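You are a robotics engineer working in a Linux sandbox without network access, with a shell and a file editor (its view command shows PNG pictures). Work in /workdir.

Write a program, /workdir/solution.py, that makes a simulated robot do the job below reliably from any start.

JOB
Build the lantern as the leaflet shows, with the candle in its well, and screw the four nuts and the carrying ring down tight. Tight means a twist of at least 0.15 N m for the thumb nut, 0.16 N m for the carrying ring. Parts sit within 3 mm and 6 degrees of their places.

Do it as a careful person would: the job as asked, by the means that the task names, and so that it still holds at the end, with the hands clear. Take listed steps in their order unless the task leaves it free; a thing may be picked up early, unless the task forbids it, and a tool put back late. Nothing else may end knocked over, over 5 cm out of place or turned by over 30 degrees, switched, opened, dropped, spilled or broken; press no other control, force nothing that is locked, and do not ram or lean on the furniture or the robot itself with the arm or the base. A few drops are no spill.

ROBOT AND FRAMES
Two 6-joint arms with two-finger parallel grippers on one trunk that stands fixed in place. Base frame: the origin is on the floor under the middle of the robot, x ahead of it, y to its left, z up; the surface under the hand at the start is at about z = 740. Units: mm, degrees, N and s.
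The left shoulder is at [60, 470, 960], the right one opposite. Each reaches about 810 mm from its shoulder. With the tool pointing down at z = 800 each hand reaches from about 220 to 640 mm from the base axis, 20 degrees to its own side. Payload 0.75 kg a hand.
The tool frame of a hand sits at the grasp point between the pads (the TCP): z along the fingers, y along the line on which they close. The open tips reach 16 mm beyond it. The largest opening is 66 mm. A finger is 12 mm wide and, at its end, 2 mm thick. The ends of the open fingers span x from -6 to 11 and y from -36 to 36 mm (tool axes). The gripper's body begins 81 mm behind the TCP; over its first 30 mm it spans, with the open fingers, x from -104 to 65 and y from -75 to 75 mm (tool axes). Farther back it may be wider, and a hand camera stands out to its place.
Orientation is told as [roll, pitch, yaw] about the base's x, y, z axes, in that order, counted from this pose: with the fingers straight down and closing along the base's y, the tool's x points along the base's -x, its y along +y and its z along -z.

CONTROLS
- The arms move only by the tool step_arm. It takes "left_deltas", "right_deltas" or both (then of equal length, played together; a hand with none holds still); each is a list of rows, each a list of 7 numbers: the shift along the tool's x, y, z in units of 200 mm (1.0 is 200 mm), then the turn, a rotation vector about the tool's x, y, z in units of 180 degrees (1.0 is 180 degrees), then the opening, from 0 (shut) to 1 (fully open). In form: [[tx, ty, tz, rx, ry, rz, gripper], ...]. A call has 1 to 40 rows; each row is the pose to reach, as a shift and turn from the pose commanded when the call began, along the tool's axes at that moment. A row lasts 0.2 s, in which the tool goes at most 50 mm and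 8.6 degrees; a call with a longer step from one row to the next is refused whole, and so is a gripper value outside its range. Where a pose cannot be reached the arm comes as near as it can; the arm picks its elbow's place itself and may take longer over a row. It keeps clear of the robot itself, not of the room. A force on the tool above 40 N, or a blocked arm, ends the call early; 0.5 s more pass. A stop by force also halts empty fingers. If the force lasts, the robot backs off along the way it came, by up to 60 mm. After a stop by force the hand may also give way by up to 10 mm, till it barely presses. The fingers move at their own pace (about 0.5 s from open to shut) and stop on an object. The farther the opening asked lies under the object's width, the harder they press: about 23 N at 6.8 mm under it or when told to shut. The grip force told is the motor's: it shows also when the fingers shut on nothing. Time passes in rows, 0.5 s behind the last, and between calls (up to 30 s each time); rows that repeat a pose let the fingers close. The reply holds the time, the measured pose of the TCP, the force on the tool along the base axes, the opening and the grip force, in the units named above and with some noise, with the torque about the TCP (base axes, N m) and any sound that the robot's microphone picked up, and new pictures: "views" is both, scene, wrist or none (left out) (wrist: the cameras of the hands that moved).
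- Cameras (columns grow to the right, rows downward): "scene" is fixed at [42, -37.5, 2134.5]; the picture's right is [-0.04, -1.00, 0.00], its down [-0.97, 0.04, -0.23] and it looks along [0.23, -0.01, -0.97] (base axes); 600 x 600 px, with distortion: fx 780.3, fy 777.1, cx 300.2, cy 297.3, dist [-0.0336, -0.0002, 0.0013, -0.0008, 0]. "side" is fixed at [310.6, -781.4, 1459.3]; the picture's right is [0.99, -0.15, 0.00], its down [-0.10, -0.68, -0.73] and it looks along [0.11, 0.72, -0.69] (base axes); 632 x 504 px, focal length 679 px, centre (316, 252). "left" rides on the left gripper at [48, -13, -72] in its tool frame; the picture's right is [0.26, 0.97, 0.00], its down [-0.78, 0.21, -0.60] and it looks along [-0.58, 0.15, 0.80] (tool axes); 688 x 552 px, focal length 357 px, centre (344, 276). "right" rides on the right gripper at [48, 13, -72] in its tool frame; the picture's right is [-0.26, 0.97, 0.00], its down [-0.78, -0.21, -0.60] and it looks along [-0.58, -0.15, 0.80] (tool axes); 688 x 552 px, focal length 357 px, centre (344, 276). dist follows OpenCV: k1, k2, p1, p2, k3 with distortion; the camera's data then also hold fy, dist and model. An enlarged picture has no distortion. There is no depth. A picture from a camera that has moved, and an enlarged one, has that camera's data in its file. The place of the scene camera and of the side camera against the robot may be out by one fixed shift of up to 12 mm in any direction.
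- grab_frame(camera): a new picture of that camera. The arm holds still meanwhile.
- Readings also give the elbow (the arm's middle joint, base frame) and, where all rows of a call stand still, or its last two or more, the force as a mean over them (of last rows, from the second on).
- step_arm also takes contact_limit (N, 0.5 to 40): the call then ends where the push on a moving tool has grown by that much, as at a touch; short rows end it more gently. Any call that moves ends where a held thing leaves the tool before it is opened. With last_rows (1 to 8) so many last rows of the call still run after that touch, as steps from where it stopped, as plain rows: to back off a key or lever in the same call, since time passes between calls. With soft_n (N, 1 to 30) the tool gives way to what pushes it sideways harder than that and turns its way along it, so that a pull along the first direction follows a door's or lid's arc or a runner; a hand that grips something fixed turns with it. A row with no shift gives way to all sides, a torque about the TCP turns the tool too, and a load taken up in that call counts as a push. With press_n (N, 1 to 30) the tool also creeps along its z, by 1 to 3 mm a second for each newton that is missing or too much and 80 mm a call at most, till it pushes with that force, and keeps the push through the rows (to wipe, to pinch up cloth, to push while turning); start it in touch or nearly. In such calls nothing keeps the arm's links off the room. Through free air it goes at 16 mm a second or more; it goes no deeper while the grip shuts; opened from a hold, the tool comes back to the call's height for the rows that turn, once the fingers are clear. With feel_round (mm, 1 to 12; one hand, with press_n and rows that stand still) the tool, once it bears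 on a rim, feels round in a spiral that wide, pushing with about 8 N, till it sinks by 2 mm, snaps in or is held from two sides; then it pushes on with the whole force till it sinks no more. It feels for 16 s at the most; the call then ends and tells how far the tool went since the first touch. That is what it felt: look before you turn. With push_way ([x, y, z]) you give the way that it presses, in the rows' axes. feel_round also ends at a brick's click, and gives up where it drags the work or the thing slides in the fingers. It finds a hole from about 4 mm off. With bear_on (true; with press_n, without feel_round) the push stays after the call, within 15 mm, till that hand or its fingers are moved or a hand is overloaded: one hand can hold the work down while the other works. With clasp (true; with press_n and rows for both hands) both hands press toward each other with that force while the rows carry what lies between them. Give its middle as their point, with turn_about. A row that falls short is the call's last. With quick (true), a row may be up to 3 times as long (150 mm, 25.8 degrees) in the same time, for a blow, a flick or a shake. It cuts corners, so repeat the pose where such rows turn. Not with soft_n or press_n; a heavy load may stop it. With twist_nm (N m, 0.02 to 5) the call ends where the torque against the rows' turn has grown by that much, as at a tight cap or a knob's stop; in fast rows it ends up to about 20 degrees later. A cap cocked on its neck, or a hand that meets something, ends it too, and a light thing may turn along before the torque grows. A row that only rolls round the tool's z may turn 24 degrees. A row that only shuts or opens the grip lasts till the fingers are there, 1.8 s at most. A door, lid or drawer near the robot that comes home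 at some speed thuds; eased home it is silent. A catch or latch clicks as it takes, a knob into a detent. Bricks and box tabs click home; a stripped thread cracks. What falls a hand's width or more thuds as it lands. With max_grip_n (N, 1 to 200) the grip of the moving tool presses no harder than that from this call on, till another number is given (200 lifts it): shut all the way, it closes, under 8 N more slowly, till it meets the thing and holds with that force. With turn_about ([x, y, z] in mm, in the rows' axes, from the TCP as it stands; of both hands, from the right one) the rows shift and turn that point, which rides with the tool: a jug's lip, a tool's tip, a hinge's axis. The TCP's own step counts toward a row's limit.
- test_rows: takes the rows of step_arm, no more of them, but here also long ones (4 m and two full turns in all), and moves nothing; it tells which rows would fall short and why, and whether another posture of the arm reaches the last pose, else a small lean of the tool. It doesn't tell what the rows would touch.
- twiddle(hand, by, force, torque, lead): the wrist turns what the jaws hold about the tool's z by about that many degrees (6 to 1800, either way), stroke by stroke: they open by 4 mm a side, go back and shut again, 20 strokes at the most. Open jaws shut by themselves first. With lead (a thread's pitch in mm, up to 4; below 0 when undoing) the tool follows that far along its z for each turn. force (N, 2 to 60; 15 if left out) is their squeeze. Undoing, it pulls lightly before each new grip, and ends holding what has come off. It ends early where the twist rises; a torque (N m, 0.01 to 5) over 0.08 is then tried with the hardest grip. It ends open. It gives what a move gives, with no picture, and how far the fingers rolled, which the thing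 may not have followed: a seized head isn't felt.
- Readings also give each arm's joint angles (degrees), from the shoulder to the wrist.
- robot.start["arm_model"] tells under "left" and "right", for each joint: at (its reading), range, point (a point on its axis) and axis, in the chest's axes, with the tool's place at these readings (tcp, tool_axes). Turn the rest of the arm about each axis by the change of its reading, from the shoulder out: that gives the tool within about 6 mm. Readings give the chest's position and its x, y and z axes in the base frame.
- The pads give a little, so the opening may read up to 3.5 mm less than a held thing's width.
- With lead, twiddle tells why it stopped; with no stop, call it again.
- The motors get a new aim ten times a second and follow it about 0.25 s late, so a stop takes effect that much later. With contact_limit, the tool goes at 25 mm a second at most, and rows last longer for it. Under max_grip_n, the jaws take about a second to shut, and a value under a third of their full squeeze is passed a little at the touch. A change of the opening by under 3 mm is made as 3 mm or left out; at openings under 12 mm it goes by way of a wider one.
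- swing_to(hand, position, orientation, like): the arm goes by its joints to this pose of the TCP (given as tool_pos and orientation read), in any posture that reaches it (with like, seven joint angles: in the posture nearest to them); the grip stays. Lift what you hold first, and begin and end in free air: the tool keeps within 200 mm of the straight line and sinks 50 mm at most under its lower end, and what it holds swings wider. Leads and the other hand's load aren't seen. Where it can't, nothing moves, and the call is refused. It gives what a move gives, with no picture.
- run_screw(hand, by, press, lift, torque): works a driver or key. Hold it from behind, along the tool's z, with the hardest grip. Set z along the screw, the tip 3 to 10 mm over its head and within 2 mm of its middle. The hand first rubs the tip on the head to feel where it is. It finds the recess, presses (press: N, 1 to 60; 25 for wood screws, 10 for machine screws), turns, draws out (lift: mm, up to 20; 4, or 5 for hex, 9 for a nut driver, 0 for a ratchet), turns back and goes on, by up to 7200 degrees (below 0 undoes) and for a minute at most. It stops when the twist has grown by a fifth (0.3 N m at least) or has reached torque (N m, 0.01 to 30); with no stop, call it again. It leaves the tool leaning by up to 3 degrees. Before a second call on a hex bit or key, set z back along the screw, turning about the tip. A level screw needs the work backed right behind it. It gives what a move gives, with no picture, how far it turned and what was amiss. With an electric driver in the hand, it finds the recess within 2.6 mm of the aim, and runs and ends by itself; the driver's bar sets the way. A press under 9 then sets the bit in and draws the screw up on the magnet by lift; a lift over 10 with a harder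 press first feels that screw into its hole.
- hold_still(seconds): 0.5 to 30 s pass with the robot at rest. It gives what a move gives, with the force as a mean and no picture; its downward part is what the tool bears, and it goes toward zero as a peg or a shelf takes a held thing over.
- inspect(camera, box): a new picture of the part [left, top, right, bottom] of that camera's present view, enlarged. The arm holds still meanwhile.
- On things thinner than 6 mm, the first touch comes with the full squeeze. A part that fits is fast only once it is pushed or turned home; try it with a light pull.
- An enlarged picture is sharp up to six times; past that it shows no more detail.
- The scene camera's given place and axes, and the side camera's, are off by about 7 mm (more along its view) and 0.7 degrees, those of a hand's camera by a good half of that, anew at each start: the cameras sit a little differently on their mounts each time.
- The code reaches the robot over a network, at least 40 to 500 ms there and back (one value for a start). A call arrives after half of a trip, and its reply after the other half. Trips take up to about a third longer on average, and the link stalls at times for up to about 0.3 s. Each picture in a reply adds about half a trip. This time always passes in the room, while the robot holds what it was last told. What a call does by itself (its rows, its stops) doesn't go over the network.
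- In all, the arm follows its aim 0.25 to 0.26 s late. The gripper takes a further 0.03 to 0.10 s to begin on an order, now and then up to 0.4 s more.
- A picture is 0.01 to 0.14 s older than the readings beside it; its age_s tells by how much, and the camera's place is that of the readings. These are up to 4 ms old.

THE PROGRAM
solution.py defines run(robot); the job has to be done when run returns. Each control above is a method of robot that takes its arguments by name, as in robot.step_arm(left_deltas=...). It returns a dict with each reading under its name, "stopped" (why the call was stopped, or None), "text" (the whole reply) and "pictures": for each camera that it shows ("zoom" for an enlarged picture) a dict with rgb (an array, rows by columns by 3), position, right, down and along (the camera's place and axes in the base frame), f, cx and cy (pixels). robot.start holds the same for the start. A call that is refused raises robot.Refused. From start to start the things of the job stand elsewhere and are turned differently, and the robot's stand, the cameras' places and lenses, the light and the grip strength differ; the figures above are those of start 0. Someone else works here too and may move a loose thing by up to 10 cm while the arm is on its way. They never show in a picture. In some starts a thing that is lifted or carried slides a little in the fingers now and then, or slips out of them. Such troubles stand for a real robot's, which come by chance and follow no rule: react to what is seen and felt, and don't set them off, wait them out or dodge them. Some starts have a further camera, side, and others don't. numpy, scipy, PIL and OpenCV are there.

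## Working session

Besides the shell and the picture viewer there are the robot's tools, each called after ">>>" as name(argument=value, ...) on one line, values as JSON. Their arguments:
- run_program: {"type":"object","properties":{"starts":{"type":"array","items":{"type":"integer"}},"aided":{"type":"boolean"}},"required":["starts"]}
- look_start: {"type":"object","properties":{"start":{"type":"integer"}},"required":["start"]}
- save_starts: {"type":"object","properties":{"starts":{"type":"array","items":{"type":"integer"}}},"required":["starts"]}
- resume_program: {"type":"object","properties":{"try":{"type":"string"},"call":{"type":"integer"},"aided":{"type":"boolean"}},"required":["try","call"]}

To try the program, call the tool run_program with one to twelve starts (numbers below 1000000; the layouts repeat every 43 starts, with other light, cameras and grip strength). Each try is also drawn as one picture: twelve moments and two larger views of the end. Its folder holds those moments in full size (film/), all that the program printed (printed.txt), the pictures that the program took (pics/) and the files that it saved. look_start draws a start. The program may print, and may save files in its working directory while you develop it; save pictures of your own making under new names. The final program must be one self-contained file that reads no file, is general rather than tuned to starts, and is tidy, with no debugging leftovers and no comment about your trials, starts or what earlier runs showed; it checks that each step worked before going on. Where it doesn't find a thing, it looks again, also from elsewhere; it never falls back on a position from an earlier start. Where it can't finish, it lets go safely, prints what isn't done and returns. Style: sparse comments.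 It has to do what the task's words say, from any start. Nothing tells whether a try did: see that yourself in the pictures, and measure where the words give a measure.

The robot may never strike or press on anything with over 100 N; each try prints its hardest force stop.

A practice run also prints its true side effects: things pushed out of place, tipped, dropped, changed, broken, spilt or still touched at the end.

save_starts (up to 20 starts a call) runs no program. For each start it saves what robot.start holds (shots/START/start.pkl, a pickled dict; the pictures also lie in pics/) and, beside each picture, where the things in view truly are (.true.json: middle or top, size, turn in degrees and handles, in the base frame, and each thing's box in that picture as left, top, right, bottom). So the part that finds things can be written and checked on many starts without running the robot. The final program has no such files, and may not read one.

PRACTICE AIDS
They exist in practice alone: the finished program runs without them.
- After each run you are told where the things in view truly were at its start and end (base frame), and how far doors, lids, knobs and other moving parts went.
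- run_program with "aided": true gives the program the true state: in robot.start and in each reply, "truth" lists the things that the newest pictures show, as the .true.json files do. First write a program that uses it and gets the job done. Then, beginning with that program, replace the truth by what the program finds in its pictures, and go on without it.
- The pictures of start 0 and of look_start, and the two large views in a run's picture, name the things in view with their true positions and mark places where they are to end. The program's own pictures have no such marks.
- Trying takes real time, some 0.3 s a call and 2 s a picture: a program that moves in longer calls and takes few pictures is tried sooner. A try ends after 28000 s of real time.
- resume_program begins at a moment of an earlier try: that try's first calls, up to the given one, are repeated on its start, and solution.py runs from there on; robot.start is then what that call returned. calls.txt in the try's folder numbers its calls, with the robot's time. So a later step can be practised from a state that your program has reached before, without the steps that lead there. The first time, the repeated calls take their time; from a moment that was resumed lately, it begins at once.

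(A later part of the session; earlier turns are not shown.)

```bash
cd /workdir; cat dev/src/30_view.py dev/src/40_world.py
```

```text
# ---------------------------------------------------------------- pictures

class View:
    LINEAR = ((np.arange(256) / 255.0) ** 2.2).astype(np.float32)

    def __init__(self, picture):
        self.rgb = np.ascontiguousarray(picture["rgb"])
        self.h, self.w = self.rgb.shape[:2]
        U, _, V = np.linalg.svd(np.array([picture["right"], picture["down"], picture["along"]]).T)
        self.told = pose(picture["position"], U @ V)
        self.f = np.array([picture["f"], picture.get("fy", picture["f"])])
        self.c = np.array([picture["cx"], picture["cy"]]) - 0.5
        self.dist = picture.get("dist")
        self.linear = cv2.GaussianBlur(self.LINEAR[self.rgb], (0, 0), 0.7)
        self.soft = cv2.GaussianBlur(self.rgb.astype(np.float32), (0, 0), 0.9)
        self.fields = {}

    def pixels(self, P):
        x = P[..., :2] / np.maximum(P[..., 2:], 1e-3)
        if self.dist is not None:
            k1, k2, p1, p2, k3 = self.dist
            a, b = x[..., 0], x[..., 1]
            r = np.minimum(a * a + b * b, 2)
            x = np.stack([a * k + 2 * p1 * a * b + p2 * (r + 2 * a * a),
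                          b * k + p1 * (r + 2 * b * b) + 2 * p2 * a * b], -1)
        return x * self.f + self.c

    def inside(self, uv, border=3):
        return ((uv > border) & (uv < (self.w - 1 - border, self.h - 1 - border))).all(-1)

    def lookup(self, image, uv):
        uv = np.asarray(uv)
        u = np.clip(np.rint(uv[..., 0]), 0, self.w - 1).astype(np.intp)
        v = np.clip(np.rint(uv[..., 1]), 0, self.h - 1).astype(np.intp)
        return image[v, u]

    def edge_field(self, blur):
        """Edge directions as doubled-angle vectors, so that clutter cancels when they are blurred."""
        if not self.fields:
            gx, gy = (cv2.Sobel(self.soft, cv2.CV_32F, a, 1 - a, scale=1 / 8) for a in (1, 0))
            xx, xy, yy = (gx * gx).mean(2), (gx * gy).mean(2), (gy * gy).mean(2)
            self.grain = max(0.35, float(np.sqrt(np.percentile(xx + yy, 40))))
            scale = xx + yy + (3.5 * self.grain + 0.01 * self.soft.mean(2)) ** 2
            self.fields[0] = np.dstack([(xx - yy) / scale, 2 * xy / scale])
        if blur not in self.fields:
            self.fields[blur] = cv2.GaussianBlur(self.fields[0], (0, 0), blur) * max(1.0, 0.6 * blur)
        return self.fields[blur]

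    def edges_across(self, uv, normal, reach=5):
        """Offsets and strengths of the edges that cross each normal."""
        self.edge_field(0)
        steps = np.arange(-reach - 1, reach + 1.01, 0.5)
        along = normal[:, ::-1] * (-1, 1)
        strips = []
        for a in (-1.5, 0, 1.5):
            at = ((uv + a * along)[:, None] + steps[None, :, None] * normal[:, None]).astype(np.float32)
            strips.append(cv2.remap(self.linear, at[..., 0], at[..., 1], cv2.INTER_CUBIC,
                                    borderMode=cv2.BORDER_REPLICATE))
        strip = np.maximum(np.mean(strips, 0), 0)
        slope = norm(strip[:, 3:-1] - strip[:, 1:-3])
        level = 255 * strip ** (1 / 2.2)
        strength = norm(level[:, 3:-1] - level[:, 1:-3])[:, 1:-1] / np.sqrt(3) / self.grain
        a, b, c = slope[:, :-2], slope[:, 1:-1], slope[:, 2:]
        peak = (b >= a) & (b > c) & (strength > 1.8)
        sideways = np.abs(255 * np.maximum(strips[0], 0) ** (1 / 2.2) - 255 * np.maximum(strips[2], 0) ** (1 / 2.2))
        peak &= sideways[:, 3:-3].mean(2) / 3 / self.grain < 0.5 * strength + 0.3
        offset = steps[3:-3] + 0.25 * (a - c) / np.minimum(a - 2 * b + c, -1e-9) * peak
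        return offset, np.where(peak, strength / (strength + 4), 0)


class Fit:
    """A shape's pose in a picture, as a twist away from where it was expected."""

    def __init__(self, x, info=None, hit=(), uv=(), surprise=0.0):
        self.x, self.info, self.hit, self.uv, self.surprise = x, info, hit, uv, surprise
        self.hits, self.count = int(np.sum(hit)), len(hit)
        self.share = self.hits / max(self.count, 1)
        self.merit = self.hits - 0.5 * self.count

    def passes(self, least):
        return self.hits >= 12 and self.share >= least and self.surprise < (80 if self.hits > 10 + 0.7 * self.count else 30)


def project_edges(view, T, P, G):
    """Pixels, normals and their change with a twist of the shape, for its edge points P along G."""
    Pc = apply(T, P)
    uv = view.pixels(Pc)
    x, y, z = Pc.T
    D = np.zeros((len(P), 2, 3))
    D[:, 0, 0], D[:, 1, 1] = view.f[0] / z, view.f[1] / z
    D[:, 0, 2], D[:, 1, 2] = -view.f[0] * x / z ** 2, -view.f[1] * y / z ** 2
    D = D @ T[:3, :3]
    normal = unit(np.einsum("nij,nj->ni", D, G))[:, ::-1] * (1, -1)
    return uv, normal, np.concatenate([D, np.radians(np.cross(P[:, None], D))], 2)


def search(view, T, P, G, cov, tries):
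    """Twists, drawn from the prior and annealed, that lay the edge points on edges of the picture."""
    keep = rng.permutation(len(P))[:160]
    uv, normal, J = project_edges(view, T, P[keep], G[keep])
    spread = np.sqrt(np.einsum("nij,jk,nik->", J, cov, J) / len(uv))
    if spread < 1.2:
        return [np.zeros(6)]
    wanted = np.stack([normal[:, 0] ** 2 - normal[:, 1] ** 2, 2 * normal[:, 0] * normal[:, 1]], 1).astype(np.float32)
    prior = np.linalg.inv(cov)
    motion = np.einsum("nij,nik->jk", J, J) / len(uv)
    J = J.reshape(-1, 6).T
    xs = 1.2 * rng.standard_normal((int(tries * np.clip(spread / 8, 0.3, 3)), 6)) @ np.linalg.cholesky(cov).T
    xs[0] = 0
    for blur in [b for b in (8, 5, 3, 3, 2, 2) if b < spread / 3] + [1.5, 1, 1]:
        at = uv + (xs @ J).reshape(len(xs), -1, 2)
        score = (view.lookup(view.edge_field(blur), at) * wanted).sum(2) * view.inside(at, 0)
        score = score.mean(1) - 0.004 * np.einsum("ni,ij,nj->n", xs, prior, xs)
        order = xs[np.argsort(-score)[:400]]
        best, free = [], np.ones(len(order), bool)
        while free.any() and len(best) < 24:
            best.append(order[free.argmax()])
            d = order - best[-1]
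            free &= np.einsum("ni,ij,nj->n", d, motion, d) > (0.8 * blur) ** 2
        step = np.linalg.cholesky(np.linalg.inv(4 * motion / blur ** 2 + 3 * prior))
        counts = np.ceil(tries / 10 / (1 + np.arange(len(best)))).astype(int) + 10
        xs = np.repeat(best, counts, 0)
        xs = np.vstack([best, xs + rng.standard_normal(xs.shape) @ step.T])
    return best[:3] + [np.zeros(6)]


def refine(view, T, edges, cov, x):
    prior = np.linalg.inv(cov)
    for round_, widths in enumerate([(2.5, 2, 1.5)] + 3 * [(1.5, 1, 1)]):
        at = T @ twist(x)
        P, G, group = edges(at)
        if len(P) < 8:
            return Fit(x)
        uv, normal, J = project_edges(view, at, P, G)
        J = np.einsum("ni,nij->nj", normal, J)
        offset, strength = view.edges_across(uv, normal)
        rows, dx = np.arange(len(P)), np.zeros(6)
        for width in widths:
            miss = offset - (J @ dx)[:, None]
            k = (strength * np.exp(-0.5 * (miss / width) ** 2)).argmax(1)
            weight = strength[rows, k] / (1 + (miss[rows, k] / (0.6 * width)) ** 2) ** 2
            # the points of one edge share much of their error
            weight /= 0.3 ** 2 + 0.2 ** 2 * np.bincount(group, weight)[group]
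            info = J.T @ (weight[:, None] * J)
            dx = np.linalg.solve(info + prior, J.T @ (weight * offset[rows, k]) - prior @ x)
        x = untwist(twist(x) @ twist(dx))
        if round_ and np.std(J @ dx) < 0.3:
            break
    hit = (strength[rows, k] > 0.35) & (abs(offset[rows, k] - J @ dx) < 0.9)
    return Fit(x, info, hit, uv, float(x @ prior @ x))


def match(view, T, edges, cov, spread, tries=2500):
    """The best fit of a shape expected at T in the camera's frame; edges(T) gives its visible edge points."""
    P, G, _ = edges(T)
    if len(P) < 8:
        return Fit(np.zeros(6))
    fits = [refine(view, T, edges, cov, x) for x in search(view, T, P, G, spread, tries)]
    return max(fits, key=lambda f: f.hits - 0.3 * f.count - 0.3 * f.surprise)


# ---------------------------------------------------------------- what is where

FIT_NOISE = np.diag([0.08, 0.08, 0.08, 0.03, 0.03, 0.03]) ** 2
EDGE_ON_NOISE = np.diag([1.5, 0.08, 1.5, 0.03, 1.5, 0.03]) ** 2
ROUGH_NOISE = np.diag([1, 1, 2, 0.4, 0.4, 0.3]) ** 2


class Frame:
    """A pose in its parent's frame. Its error is six states of the world's Kalman filter."""

    def __init__(self, world, local, parent, sd):
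        self.world, n = world, len(world.P)
        self.at = slice(n, n + 6)
        world.P = np.pad(world.P, (0, 6))
        world.frames.append(self)
        self.put(local, parent, sd)

    @property
    def T(self):
        return self.local if self.parent is None else self.parent.T @ self.local

    @property
    def p(self):
        return self.T[:3, 3]

    def put(self, local, parent, sd):
        self.local, self.parent = local, parent
        self.world.P[self.at] = self.world.P[:, self.at] = 0
        self.loosen(sd)

    def loosen(self, sd, about=np.eye(4)):
        A = adjoint(about)
        self.world.P[self.at, self.at] += A @ np.diag(np.square(sd)) @ A.T

    def attach(self, parent):
        local, J = self.T, self.jacobian()
        if parent is not None:
            local, J = inv(parent.T) @ local, self.jacobian_in(parent)
        A = np.eye(len(self.world.P))
        A[self.at] = J
        self.local, self.parent, self.world.P = local, parent, A @ self.world.P @ A.T

    def own_jacobian(self):
        return np.eye(6)

    def jacobian(self):
        J = np.zeros((6, len(self.world.P)))
        if self.parent is not None:
            J = adjoint(inv(self.local)) @ self.parent.jacobian()
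        J[:, self.at] = self.own_jacobian()
        return J

    def jacobian_in(self, other):
        return self.jacobian() - adjoint(inv(self.T) @ other.T) @ other.jacobian()

    def doubt_in(self, other):
        H = self.jacobian_in(other)
        return H @ self.world.P @ H.T

    def correct(self, x):
        self.local = self.local @ twist(x)

    def under(self, other):
        return self is other or (self.parent is not None and self.parent.under(other))


class Joints(Frame):
    """The wrist's flange, from the joints' readings and their unknown offsets."""

    def __init__(self, world, hand, q):
        self.hand, self.q, self.offsets = hand, q, np.zeros(6)
        root = Frame(world, pose(shoulder(hand)), None, (4, 4, 4, 0.3, 0.3, 0.3))
        super().__init__(world, np.eye(4), root, (1, 1, 1.3, 2, 2.5, 2.5))
        self.correct(0)

    def correct(self, x):
        self.offsets = self.offsets + x
        self.local = shifted(forward(self.hand, self.q + self.offsets), -shoulder(self.hand))

    def own_jacobian(self):
        T, axes, points = chain(self.hand, self.q + self.offsets)
        return np.hstack([np.radians(np.cross(axes, T[:3, 3] - points)) @ T[:3, :3], axes @ T[:3, :3]]).T


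class Body(Frame):
    def __init__(self, world, kind):
        super().__init__(world, np.eye(4), None, np.ones(6))
        self.kind, self.shape = kind, SHAPES[kind]
        self.found, self.tumbled, self.ferried, self.seat, self.pinch = False, False, 0, None, None

    @property
    def middle(self):
        return apply(self.T, self.shape.middle)

    def solids(self):
        return [(self.T, s) for s in self.shape.solids]

    def load(self):
        """This body and all that stands on it."""
        return [self] + [b for group in self.world.parts.values() for b in group if b is not self and b.under(self)]

    def nudge(self, shift, turn, lift=0.0, lean=0.0):
        """Allows for a move along the table, and perhaps a little off it."""
        self.loosen((shift, shift, lift, lean, lean, turn), inv(self.T) @ pose(self.middle))
        if lean_of(self.T) > 30:
            self.loosen((0.3, 0.3, 0.3, 2, 2, 12))

    def slacken(self, by, slide=0):
        """Allows for a held body's shifting and turning between the pads."""
        turn = 0.4 if self.kind in ("nut", "cowl") else 1.0
        sd = by * np.array([0.8, 0.25, 0.6, turn, turn, 0.5 * turn]) + slide * np.array([2, 0, 2, 0, 6, 0])
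        self.loosen(sd, inv(self.local) @ pose(PAD))
        self.loosen((0, 0, 0, 0, 0, 6 * by * (self.kind == "ring")))

    def square(self, tool):
        """Allows for the pads' laying a held body flat between them."""
        local = inv(tool.T) @ self.T
        at, squeezed = apply(local @ self.pinch, PAD), local[:3, :3] @ self.pinch[:3, 1]
        self.put(shifted(turned(local, np.degrees(np.cross(squeezed, Y)), at), -at[1] * Y), tool, np.zeros(6))
        self.slacken(1.5)

    def mishaps(self):
        """Shifts and widens the estimate, in turn, for each way in which the body may have slipped or been pushed."""
        P, local, held = self.world.P, self.local, self.parent in self.world.tools
        for level, sag in ((1, 0), (3, 0), (1.5, 13), (1.5, 24))[:4 if held else 2]:
            self.world.P = P.copy()
            if held:
                self.local = shifted(local, -sag * self.parent.T[2, :3] * (1, 0, 1))
                self.slacken(2.5, level)
            else:
                self.nudge(3.4 * level, 7 * level, *2 * [0.7 * level * (self.parent is not None)])
            yield level + sag / 12

    def rest(self, T, shift=2.0, turn=2.0):
        self.put(T, None, np.zeros(6))
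        on_top = apply(T, self.shape.points)[:, 2].min() > TABLE + 4
        self.nudge(shift, turn, *((1.5, 10) if on_top else (0.1, 0.03) if lean_of(T) < 1 else (0.7, 6)))
        self.seat = None
        for body in self.load():
            body.found = True

    def forget(self):
        self.put(self.T, None, np.ones(6))
        self.seat = None
        for body in self.load():
            body.found = False


class Seat:
    """Where a part belongs, and how far above that it first meets what guides it."""

    def __init__(self, kind, parent, local, period, entry):
        self.kind, self.parent, self.local, self.period, self.entry = kind, parent, local, period, entry
        self.bite = {"ring": 1.3, "nut": 2.5, "candle": 2.5}.get(kind, 4.5)
        self.leeway = 6.0 if kind == "pane" else 2.9
        self.thread, self.tight = kind in ("nut", "ring"), False

    @property
    def T(self):
        return self.parent.T @ self.local

    @property
    def body(self):
        return next((b for b in self.parent.world.parts[self.kind] if b.seat is self), None)

    @property
    def holder(self):
        return self.parent.parent or self.parent

    @property
    def done(self):
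        return self.body is not None and self.tight == self.thread

    @property
    def empty(self):
        return not any(b.found and b.parent not in b.world.tools and norm(b.p - self.T[:3, 3]) < 15
                       for b in self.parent.world.parts[self.kind])

    def targets(self, T=None):
        T = self.T if T is None else T
        return [T @ flat(0, 0, (self.entry - 4) * self.thread, yaw) for yaw in range(0, 360, self.period or 15)]

    def nearest(self, body):
        yaw = yaw_of(inv(self.T) @ body.T)
        return self.T @ flat(0, 0, 0, yaw - wrap(yaw, self.period) if self.period else yaw)

    def miss(self, body):
        return untwist(inv(self.nearest(body)) @ body.T)

    def sunk(self, body):
        """How far a body's foot has gone in; of a wide one, its highest corner."""
        P = body.shape.points * (self.kind in ("pane", "roof"))
        return self.entry - apply(inv(self.T) @ body.T, P[P[:, 2] < 0.1])[:, 2].max()

    def guides(self, body):
        x = self.miss(body)
        return (norm(x[:2]) < self.leeway + 0.6 and 0.6 * self.bite < self.sunk(body) < self.entry + 4
                and norm(x[3:5]) < 12 and abs(x[5]) < (25 if self.kind == "post" else 6))

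    def holds(self, body):
        x = self.miss(body)
        return norm(x[:2]) < self.leeway and abs(x[2]) < 2.7 and norm(x[3:]) < 5.5

    def takes(self, body):
        return self.guides(body) if self.thread else self.holds(body)


class World:
    def __init__(self):
        self.P, self.frames, self.arms = np.zeros((0, 0)), [], {}
        self.parts = {kind: [Body(self, kind) for _ in range(4 if kind in ("post", "pane", "nut") else 1)]
                      for kind in SHAPES}
        base, roof, board, rack = map(self.one, ("base", "roof", "board", "rack"))
        self.seats = {
            "post": [Seat("post", base, flat(50 * a, 50 * b, 19, 180 + 90 * k), 360, 138) for k, (a, b) in enumerate(CORNERS)],
            "candle": [Seat("candle", base, flat(0, 0, 19), 0, 5)],
            "pane": [Seat("pane", base, flat(0, 0, 24, 90 * k) @ flat(0, 50, 0), 180, 115) for k in range(4)],
            "roof": [Seat("roof", base, flat(0, 0, 139), 90, 18)],
            "cowl": [Seat("cowl", roof, flat(0, 0, 44), 0, 24)],
            "nut": [Seat("nut", base, flat(50 * a, 50 * b, 147), 0, 10) for a, b in CORNERS],
            "ring": [Seat("ring", roof, flat(0, 0, 60), 0, 8)]}
        self.slots = {"post": [Seat("post", board, flat(35 * a, 35 * b, 10), 90, 26) for a, b in CORNERS],
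                      "pane": [Seat("pane", rack, flat(x, 0, 6, 90), 180, 14) for x in (-75, -25, 25, 75)]}
        for kind, sd in (("post", (0.5, 0.5, 0.2, 0.1, 0.1, 1)), ("pane", (1, 0.4, 0.2, 1, 0.1, 0.3))):
            for body, slot in zip(self.parts[kind], self.slots[kind]):
                body.put(slot.local, slot.parent, sd)

    @property
    def bodies(self):
        return [b for group in self.parts.values() for b in group if b.found]

    @property
    def tools(self):
        return [arm.tool for arm in self.arms.values()]

    def one(self, kind):
        return self.parts[kind][0]

    def absorb(self, H, cov, x, info):
        """Takes in the best twist x of a measurement with the prior cov and the information info."""
        prior = np.linalg.inv(cov)
        gain = self.P @ H.T @ prior
        self.P = self.P - gain @ (cov - np.linalg.inv(info + prior)) @ gain.T
        self.P = (self.P + self.P.T) / 2
        step = gain @ x
        for frame in self.frames:
            frame.correct(step[frame.at])

    def assume(self, body, T, sd):
        """Takes in that a body lies within sd of the pose T, which rides with its parent."""
        H = body.jacobian_in(body.parent)
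        cov, info = H @ self.P @ H.T + FIT_NOISE, np.diag(1 / np.square(sd))
        self.absorb(H, cov, np.linalg.solve(info + np.linalg.inv(cov), info @ untwist(inv(body.T) @ T)), info)

    def screens(self, camera, but=()):
        """What may hide an edge: solids in the camera's frame, each with a margin."""
        back = inv(camera.T)
        found = [(back @ T, s, 0.5) for b in self.bodies if b not in but and not b.shape.clear for T, s in b.solids()]
        found.append((back, PLATFORM, 3))
        for arm in self.arms.values():
            if camera is arm.camera:
                found += [(back @ T, s, -2 if but and but[0].shape.clear else 0.6) for T, s in arm.fingers(arm.T)]
            else:
                found += [(back @ T, s, 5) for T, s in arm.solids()]
        return found

    @staticmethod
    def unhidden(view, P, screens):
        """Which of the points P, in the camera's frame, show in the view."""
        ok = (P[:, 2] > 15) & view.inside(view.pixels(P))
        rays, far = unit(P), norm(P)
        for T, solid, margin in screens:
            middle = apply(T, solid.middle)
            reach = solid.radius + margin
            near = ok & (norm(np.cross(rays, middle)) < reach) & (far > norm(middle) - reach)
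            if near.any():
                back = inv(T)
                ok[near] = ~solid.hides(apply(back, P[near]), back[:3, 3], margin)
        return ok

    def edges(self, view, parts, screens):
        """A function that gives the visible edge points of some rigidly joined shapes at a pose."""
        def visible(T):
            found = []
            for k, (shape, local) in enumerate(parts):
                P, G, group = shape.outline(inv(T @ local)[:3, 3])
                found.append((apply(local, P), G @ local[:3, :3].T, group + 100 * k))
            P, G, group = map(np.concatenate, zip(*found))
            own = [(T @ local, s, -0.15) for shape, local in parts if not shape.clear for s in shape.solids]
            ok = self.unhidden(view, apply(T, P), screens + own)
            return P[ok], G[ok], group[ok]
        return visible

    def fit(self, view, camera, bodies, noise=FIT_NOISE, near=None):
        """Fits bodies as one rigid group, looking no farther than near (mm and degrees) if that is given."""
        first = bodies[0]
        H = first.jacobian_in(camera)
        cov = spread = H @ self.P @ H.T + noise
        if near is not None:
            A = adjoint(pose(first.shape.middle))
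            spread = np.linalg.inv(np.linalg.inv(cov) + np.linalg.inv(A @ np.diag(np.repeat(near, 3) ** 2.0) @ A.T))
        edges = self.edges(view, [(b.shape, inv(first.T) @ b.T) for b in bodies], self.screens(camera, bodies))
        fit = match(view, inv(camera.T) @ first.T, edges, cov, spread)
        fit.H, fit.cov = H, cov
        return fit

    def prefer(self, view, camera, body, others, bonus, noise=FIT_NOISE):
        """Moves a body to one of some other local poses if that fits clearly better. Tells whether it did."""
        options, scores = [body.local] + others, []
        for body.local in options:
            fit = self.fit(view, camera, [body], noise)
            scores.append(fit.hits - 0.65 * fit.count - 0.3 * fit.surprise + bonus * (not scores))
        body.local = options[int(np.argmax(scores))]
        return body.local is not options[0]

    def rewind(self, view, camera, body):
        """Turns a body's estimate about its axis to where it fits best."""
        body.loosen((0, 0, 0, 0, 0, 8))
        self.prefer(view, camera, body, [body.local @ flat(0, 0, 0, yaw) for yaw in range(20, 180, 20)], 0)

    def measure(self, view, camera, bodies, least=0.55, wary=False, **options):
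        """As fit, and a good fit corrects the estimate. If wary, a poor fit gives way to a clearly better one farther off."""
        body, fit = bodies[0], self.fit(view, camera, bodies, **options)
        fit.good, kept = fit.passes(least), (self.P, body.local)
        for level in body.mishaps() if wary else ():
            if fit.good and fit.share > 0.72:
                break
            other = self.fit(view, camera, bodies, **options)
            better = other.merit > fit.merit + fit.good * (4 + 0.08 * fit.count)
            if better and other.passes(least + 0.08) and other.hits > 12 + 4 * level:
                fit, other.good, kept = other, True, (self.P, body.local)
        self.P, body.local = kept
        if fit.good:
            self.absorb(fit.H, fit.cov, fit.x, fit.info)
        return fit
```

```bash
cd /workdir; cat dev/src/45_find.py
```

```text
# ---------------------------------------------------------------- finding things

# Bounds on log(green), log(red / blue) and log(red / green), all against the table's grey.
BROWN, WOOD = ((-1.6, 0.07, 0.05), (-0.42, 0.42, 0.25)), ((-0.5, 0.24, 0.06), (0.4, 0.65, 0.23))
WHITE, GREY = ((0.08, -0.16, -0.08), (1, 0.14, 0.06)), ((-0.55, -0.07, -0.04), (0.18, 0.08, 0.04))
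COLOURS = {"base": BROWN, "roof": BROWN, "board": WOOD, "rack": WOOD, "leaflet": WHITE, "post": WHITE, "pane": WHITE,
           "candle": ((-0.25, 0.085, -0.02), (0.7, 0.27, 0.085)), "cowl": ((-2.5, 0.55, 0.36), (0.6, 1.7, 0.85)),
           "nut": ((-1.8, 0.68, 0.08), (0.9, 2.4, 0.35)), "ring": ((-4, -0.3, -0.15), (-0.58, 0.07, 0.05))}
AREA = ((150, -760), (800, 640))


def grid(lo, hi, step, z=TABLE):
    x, y = np.meshgrid(np.arange(lo[0], hi[0], step), np.arange(lo[1], hi[1], step), indexing="ij")
    return np.dstack([x, y, np.full(x.shape, z, float)])


def resting(kind, turn):
    R = rot(turn)
    return pose(-(SHAPES[kind].points @ R[2]).min() * Z, R)


def ways_to_rest(kind):
    """A part's stable poses on a table, the usual one first, each with the turn after which it looks the same."""
    turns = {"base": [((0, 0, 0), 90)], "board": [((0, 0, 0), 90)], "rack": [((0, 0, 0), 180)],
             "roof": [((0, 0, 0), 90)], "pane": [((90, 0, 0), 180)],
             "post": [((0, 0, 0), 90), ((90, 0, 0), 180)], "ring": [((104, 0, 0), 360), ((0, 0, 0), 180)],
             "candle": [((0, 0, 0), 0), ((90, 0, 0), 360)], "cowl": [((0, 0, 0), 0), ((180, 0, 0), 0)],
             "nut": [((0, 0, 0), 0), ((180, 0, 0), 0), ((90, 0, 0), 360)]}
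    return [(resting(kind, turn), period) for turn, period in turns[kind]]


def level(T, ways, z=TABLE):
    """The stable pose at the height z that is nearest to T."""
    rest = min((r for r, _ in ways), key=lambda r: abs(lean_of(r) - lean_of(T)))
    k = 2 if 30 < lean_of(rest) < 150 else 0
    yaw = np.degrees(np.arctan2(T[1, k], T[0, k]) - np.arctan2(rest[1, k], rest[0, k]))
    return flat(*T[:2, 3], z, yaw) @ rest


class Sight:
    """A picture with its camera, and what of the table it shows."""

    def __init__(self, world, view, camera, enlarge=None):
        self.world, self.view, self.camera, self.enlarge = world, view, camera, enlarge
        P = grid((250, -400), (650, 400), 8).reshape(-1, 3)
        colours = view.lookup(view.soft, self.pixels(P[self.shows(P)]))
        colours = colours if len(colours) > 200 else view.soft[::4, ::4].reshape(-1, 3)
        plain = (colours[:, 1] > 75) & (np.ptp(colours, axis=1) < 0.18 * colours[:, 1])
        grey = np.median(colours[plain] if plain.any() else colours, 0)
        r, g, b = np.log((view.soft + 2) / (grey + 2)).transpose(2, 0, 1)
        self.tones = np.dstack([g, r - b, r - g])

    def pixels(self, P):
        return self.view.pixels(apply(inv(self.camera.T), P))

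    def shows(self, P, but=()):
        return self.world.unhidden(self.view, apply(inv(self.camera.T), P), self.world.screens(self.camera, but))

    def mask(self, bounds):
        return ((self.tones > bounds[0]) & (self.tones < bounds[1])).all(2).astype(np.float32)

    def unexplained(self, kind):
        """Where the kind's colour shows and no known thing of that colour accounts for it."""
        mask = self.mask(COLOURS[kind])
        known = [(T, s) for b in self.world.bodies if COLOURS[b.kind] == COLOURS[kind] for T, s in b.solids()]
        known += [(T, s) for arm in self.world.arms.values() for T, s in arm.solids()] + [(np.eye(4), PLATFORM)]
        for T, solid in known:
            P = apply(inv(self.camera.T) @ T, solid.points)
            if P[:, 2].min() > 5:
                outline = cv2.convexHull(np.clip(self.view.pixels(P), -5000, 5000).astype(np.int32))
                cv2.fillConvexPoly(mask, outline, 0)
        return mask

    def blobs(self, kind, ways, area, relief):
        """Poses at which a part would cover its colour, best with the table round it: on the table, or on a relief."""
        view, shape = self.view, SHAPES[kind]
        own, table = self.unexplained(kind), self.mask(GREY)
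        solids = shape.solids if kind == "ring" else shape.solids[:1]
        size = 2 * max(s.radius for s in solids)
        inner = np.vstack([s.middle + 0.8 * (s.skin(size / 7) - s.middle) for s in solids])
        inner = inner[rng.permutation(len(inner))[:70]]
        hull, middle = np.vstack([s.points for s in solids]), shape.middle
        places = grid(*area, np.clip(size / 16, 2.5, 16)).reshape(-1, 3)
        if relief:
            places[:, 2] = relief.height(places, 2)
        places = places[apply(inv(self.camera.T), places)[:, 2] > 30]
        places = places[view.inside(self.pixels(places), -view.w / 4)]
        if not len(places):
            return []
        scale = view.f[0] / np.median(norm(places - self.camera.p))
        near = cv2.blur(own, (max(3, int(size * scale * 0.7)),) * 2)
        outward = np.array([heading(a)[:2] for a in range(0, 360, 24)])
        found = []
        for rest, period in ways:
            at = places[view.lookup(near, self.pixels(places + apply(rest, middle)[2] * Z)) > 0.12]
            for yaw in np.arange(-period / 2, period / 2, 10) if period else [0]:
                T = flat(0, 0, 0, yaw) @ shifted(rest, -apply(rest, middle) * (1, 1, 0))
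                uv = self.pixels(at[:, None] + apply(T, inner))
                seen = view.inside(uv, 0)
                score = (view.lookup(own, uv) * seen).sum(1) / np.maximum(seen.sum(1), 0.7 * len(inner))
                best = np.argsort(-score)[:400]
                uv = self.pixels(at[best, None] + apply(T, hull))
                corners = np.take_along_axis(uv, (uv @ outward.T).argmax(1)[..., None], 1)
                uv = corners + (1.5 + 3 * scale) * outward
                score = score[best] * (0.45 + 0.55 * view.lookup(table, uv).mean(1)) - 0.5 * view.lookup(own, uv).mean(1)
                found += [(s, at[k], T) for s, k in zip(score, best) if s > 0.2]
        picked = []
        for score, place, T in sorted(found, key=lambda f: -f[0]):
            if len(picked) < 8 and all(norm(place - other) > 0.6 * size for _, other, _ in picked):
                picked.append((score, place, T))
        return [(score, shifted(T, place), place[2]) for score, place, T in picked]

    def close_up(self, bodies):
        """An enlarged picture of the bodies, if the camera is far from them."""
        if self.enlarge is None:
            return self.view
        uv = self.pixels(np.vstack([apply(b.T, b.shape.points) for b in bodies]))
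        half = int(np.clip(np.ptp(uv, axis=0).max() / 2 + 14, 55, 220))
        u, v = np.clip((uv.min(0) + uv.max(0)) / 2, half, (self.view.w - half, self.view.h - half)).astype(int).tolist()
        return self.enlarge([u - half, v - half, u + half, v + half])

    def confirms(self, body, least=0.6, near=None):
        group = body.load()
        return self.world.measure(self.close_up(group), self.camera, group, least, noise=ROUGH_NOISE, near=near).good

    def finds_in(self, body, seats):
        """Looks for a lost body in some seats or slots."""
        for seat in seats:
            body.put(seat.local @ flat(0, 0, 4 * seat.thread), seat.parent, (0.7, 0.7, 2.5, 0.7, 0.7, 2))
            body.found = True
            if body.kind == "ring":
                self.world.rewind(self.close_up([body]), self.camera, body)
            if self.confirms(body, 0.7):
                return True
        body.forget()
        return False

    def track(self, body):
        """Finds a body that was pushed away, with all that stands on it, by its edges."""
        start, trials = body.T, []
        for shift in grid((-90, -90), (91, 91), 45, 0).reshape(-1, 3):
            body.rest(shifted(start, shift), 40, 20)
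            fit = self.world.fit(self.view, self.camera, body.load(), ROUGH_NOISE, (20, 12))
            trials.append((fit.hits / (fit.count + 15), body.T @ twist(fit.x)))
        body.rest(level(max(trials, key=lambda t: t[0])[1], ways_to_rest(body.kind)), 20, 10)
        if not self.confirms(body, near=(4, 4)):
            body.rest(start, 6, 4)

    def discover(self, body, ways, area, relief):
        """Looks for a body that is not yet found, by its colour first and then by its edges."""
        trials, group = [], body.load()
        for score, T, z in self.blobs(body.kind, ways, area, relief):
            body.rest(T, 40, 30)
            if self.shows(apply(T, body.shape.points), group + self.world.parts["pane"]).mean() > 0.3:
                fit = self.world.fit(self.view, self.camera, group, ROUGH_NOISE, (6, 6))
                trials.append((score + fit.hits / (fit.count + 10), T @ twist(fit.x) if fit.share > 0.5 else T, z))
        for score, T, z in sorted(trials, key=lambda t: -t[0])[:3]:
            body.rest(level(T, ways, z), 40, 30)
            if score > 0.7 and self.confirms(body, near=(5, 8)):
                return True
        body.forget()
        return False

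    def table_front(self):
        """How near to the robot the table is seen to come."""
        nearest = min(apply(b.T, b.shape.points)[:, 0].min() for b in self.world.bodies)
        P = grid((150, -380), (nearest + 8, 380), 3)[::-1]
        seen = self.shows(P.reshape(-1, 3)).reshape(P.shape[:2])
        tone = self.view.lookup(self.tones[..., 0], self.pixels(P))
        for k in range(2, len(P) - 2):
            both = seen[k - 2:k + 3].all(0)
            if both.sum() < 30 or np.median(np.ptp(tone[k - 2:k + 3, both], axis=0)) > 0.06:
                return min(P[k, 0, 0], nearest)
        return min(170, nearest)

    def find_leaflet(self):
        """It stands behind the parts and faces the robot."""
        leaflet, white = self.world.one("leaflet"), self.mask(WHITE)
        places = np.array([b.p for b in self.world.bodies])
        inner = leaflet.shape.middle + 0.95 * (leaflet.shape.solids[0].skin(25) - leaflet.shape.middle)
        trials = []
        for x in (20, 90, 160):
            for y in (-100, 0, 100, 200):
                leaflet.rest(flat(places[:, 0].max() + x, self.world.one("base").p[1] + y, TABLE), 200, 15)
                fit = self.world.fit(self.view, self.camera, [leaflet], near=(40, 9))
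                T = leaflet.T @ twist(fit.x)
                trials.append((fit.hits / (fit.count + 15) + 0.5 * self.view.lookup(white, self.pixels(apply(T, inner))).mean(), T))
        score, T = max(trials, key=lambda t: t[0])
        leaflet.rest(flat(*T[:2, 3], TABLE, yaw_of(T)), 4, 1)
        if score < 0.6:
            leaflet.forget()
        return leaflet.found
```

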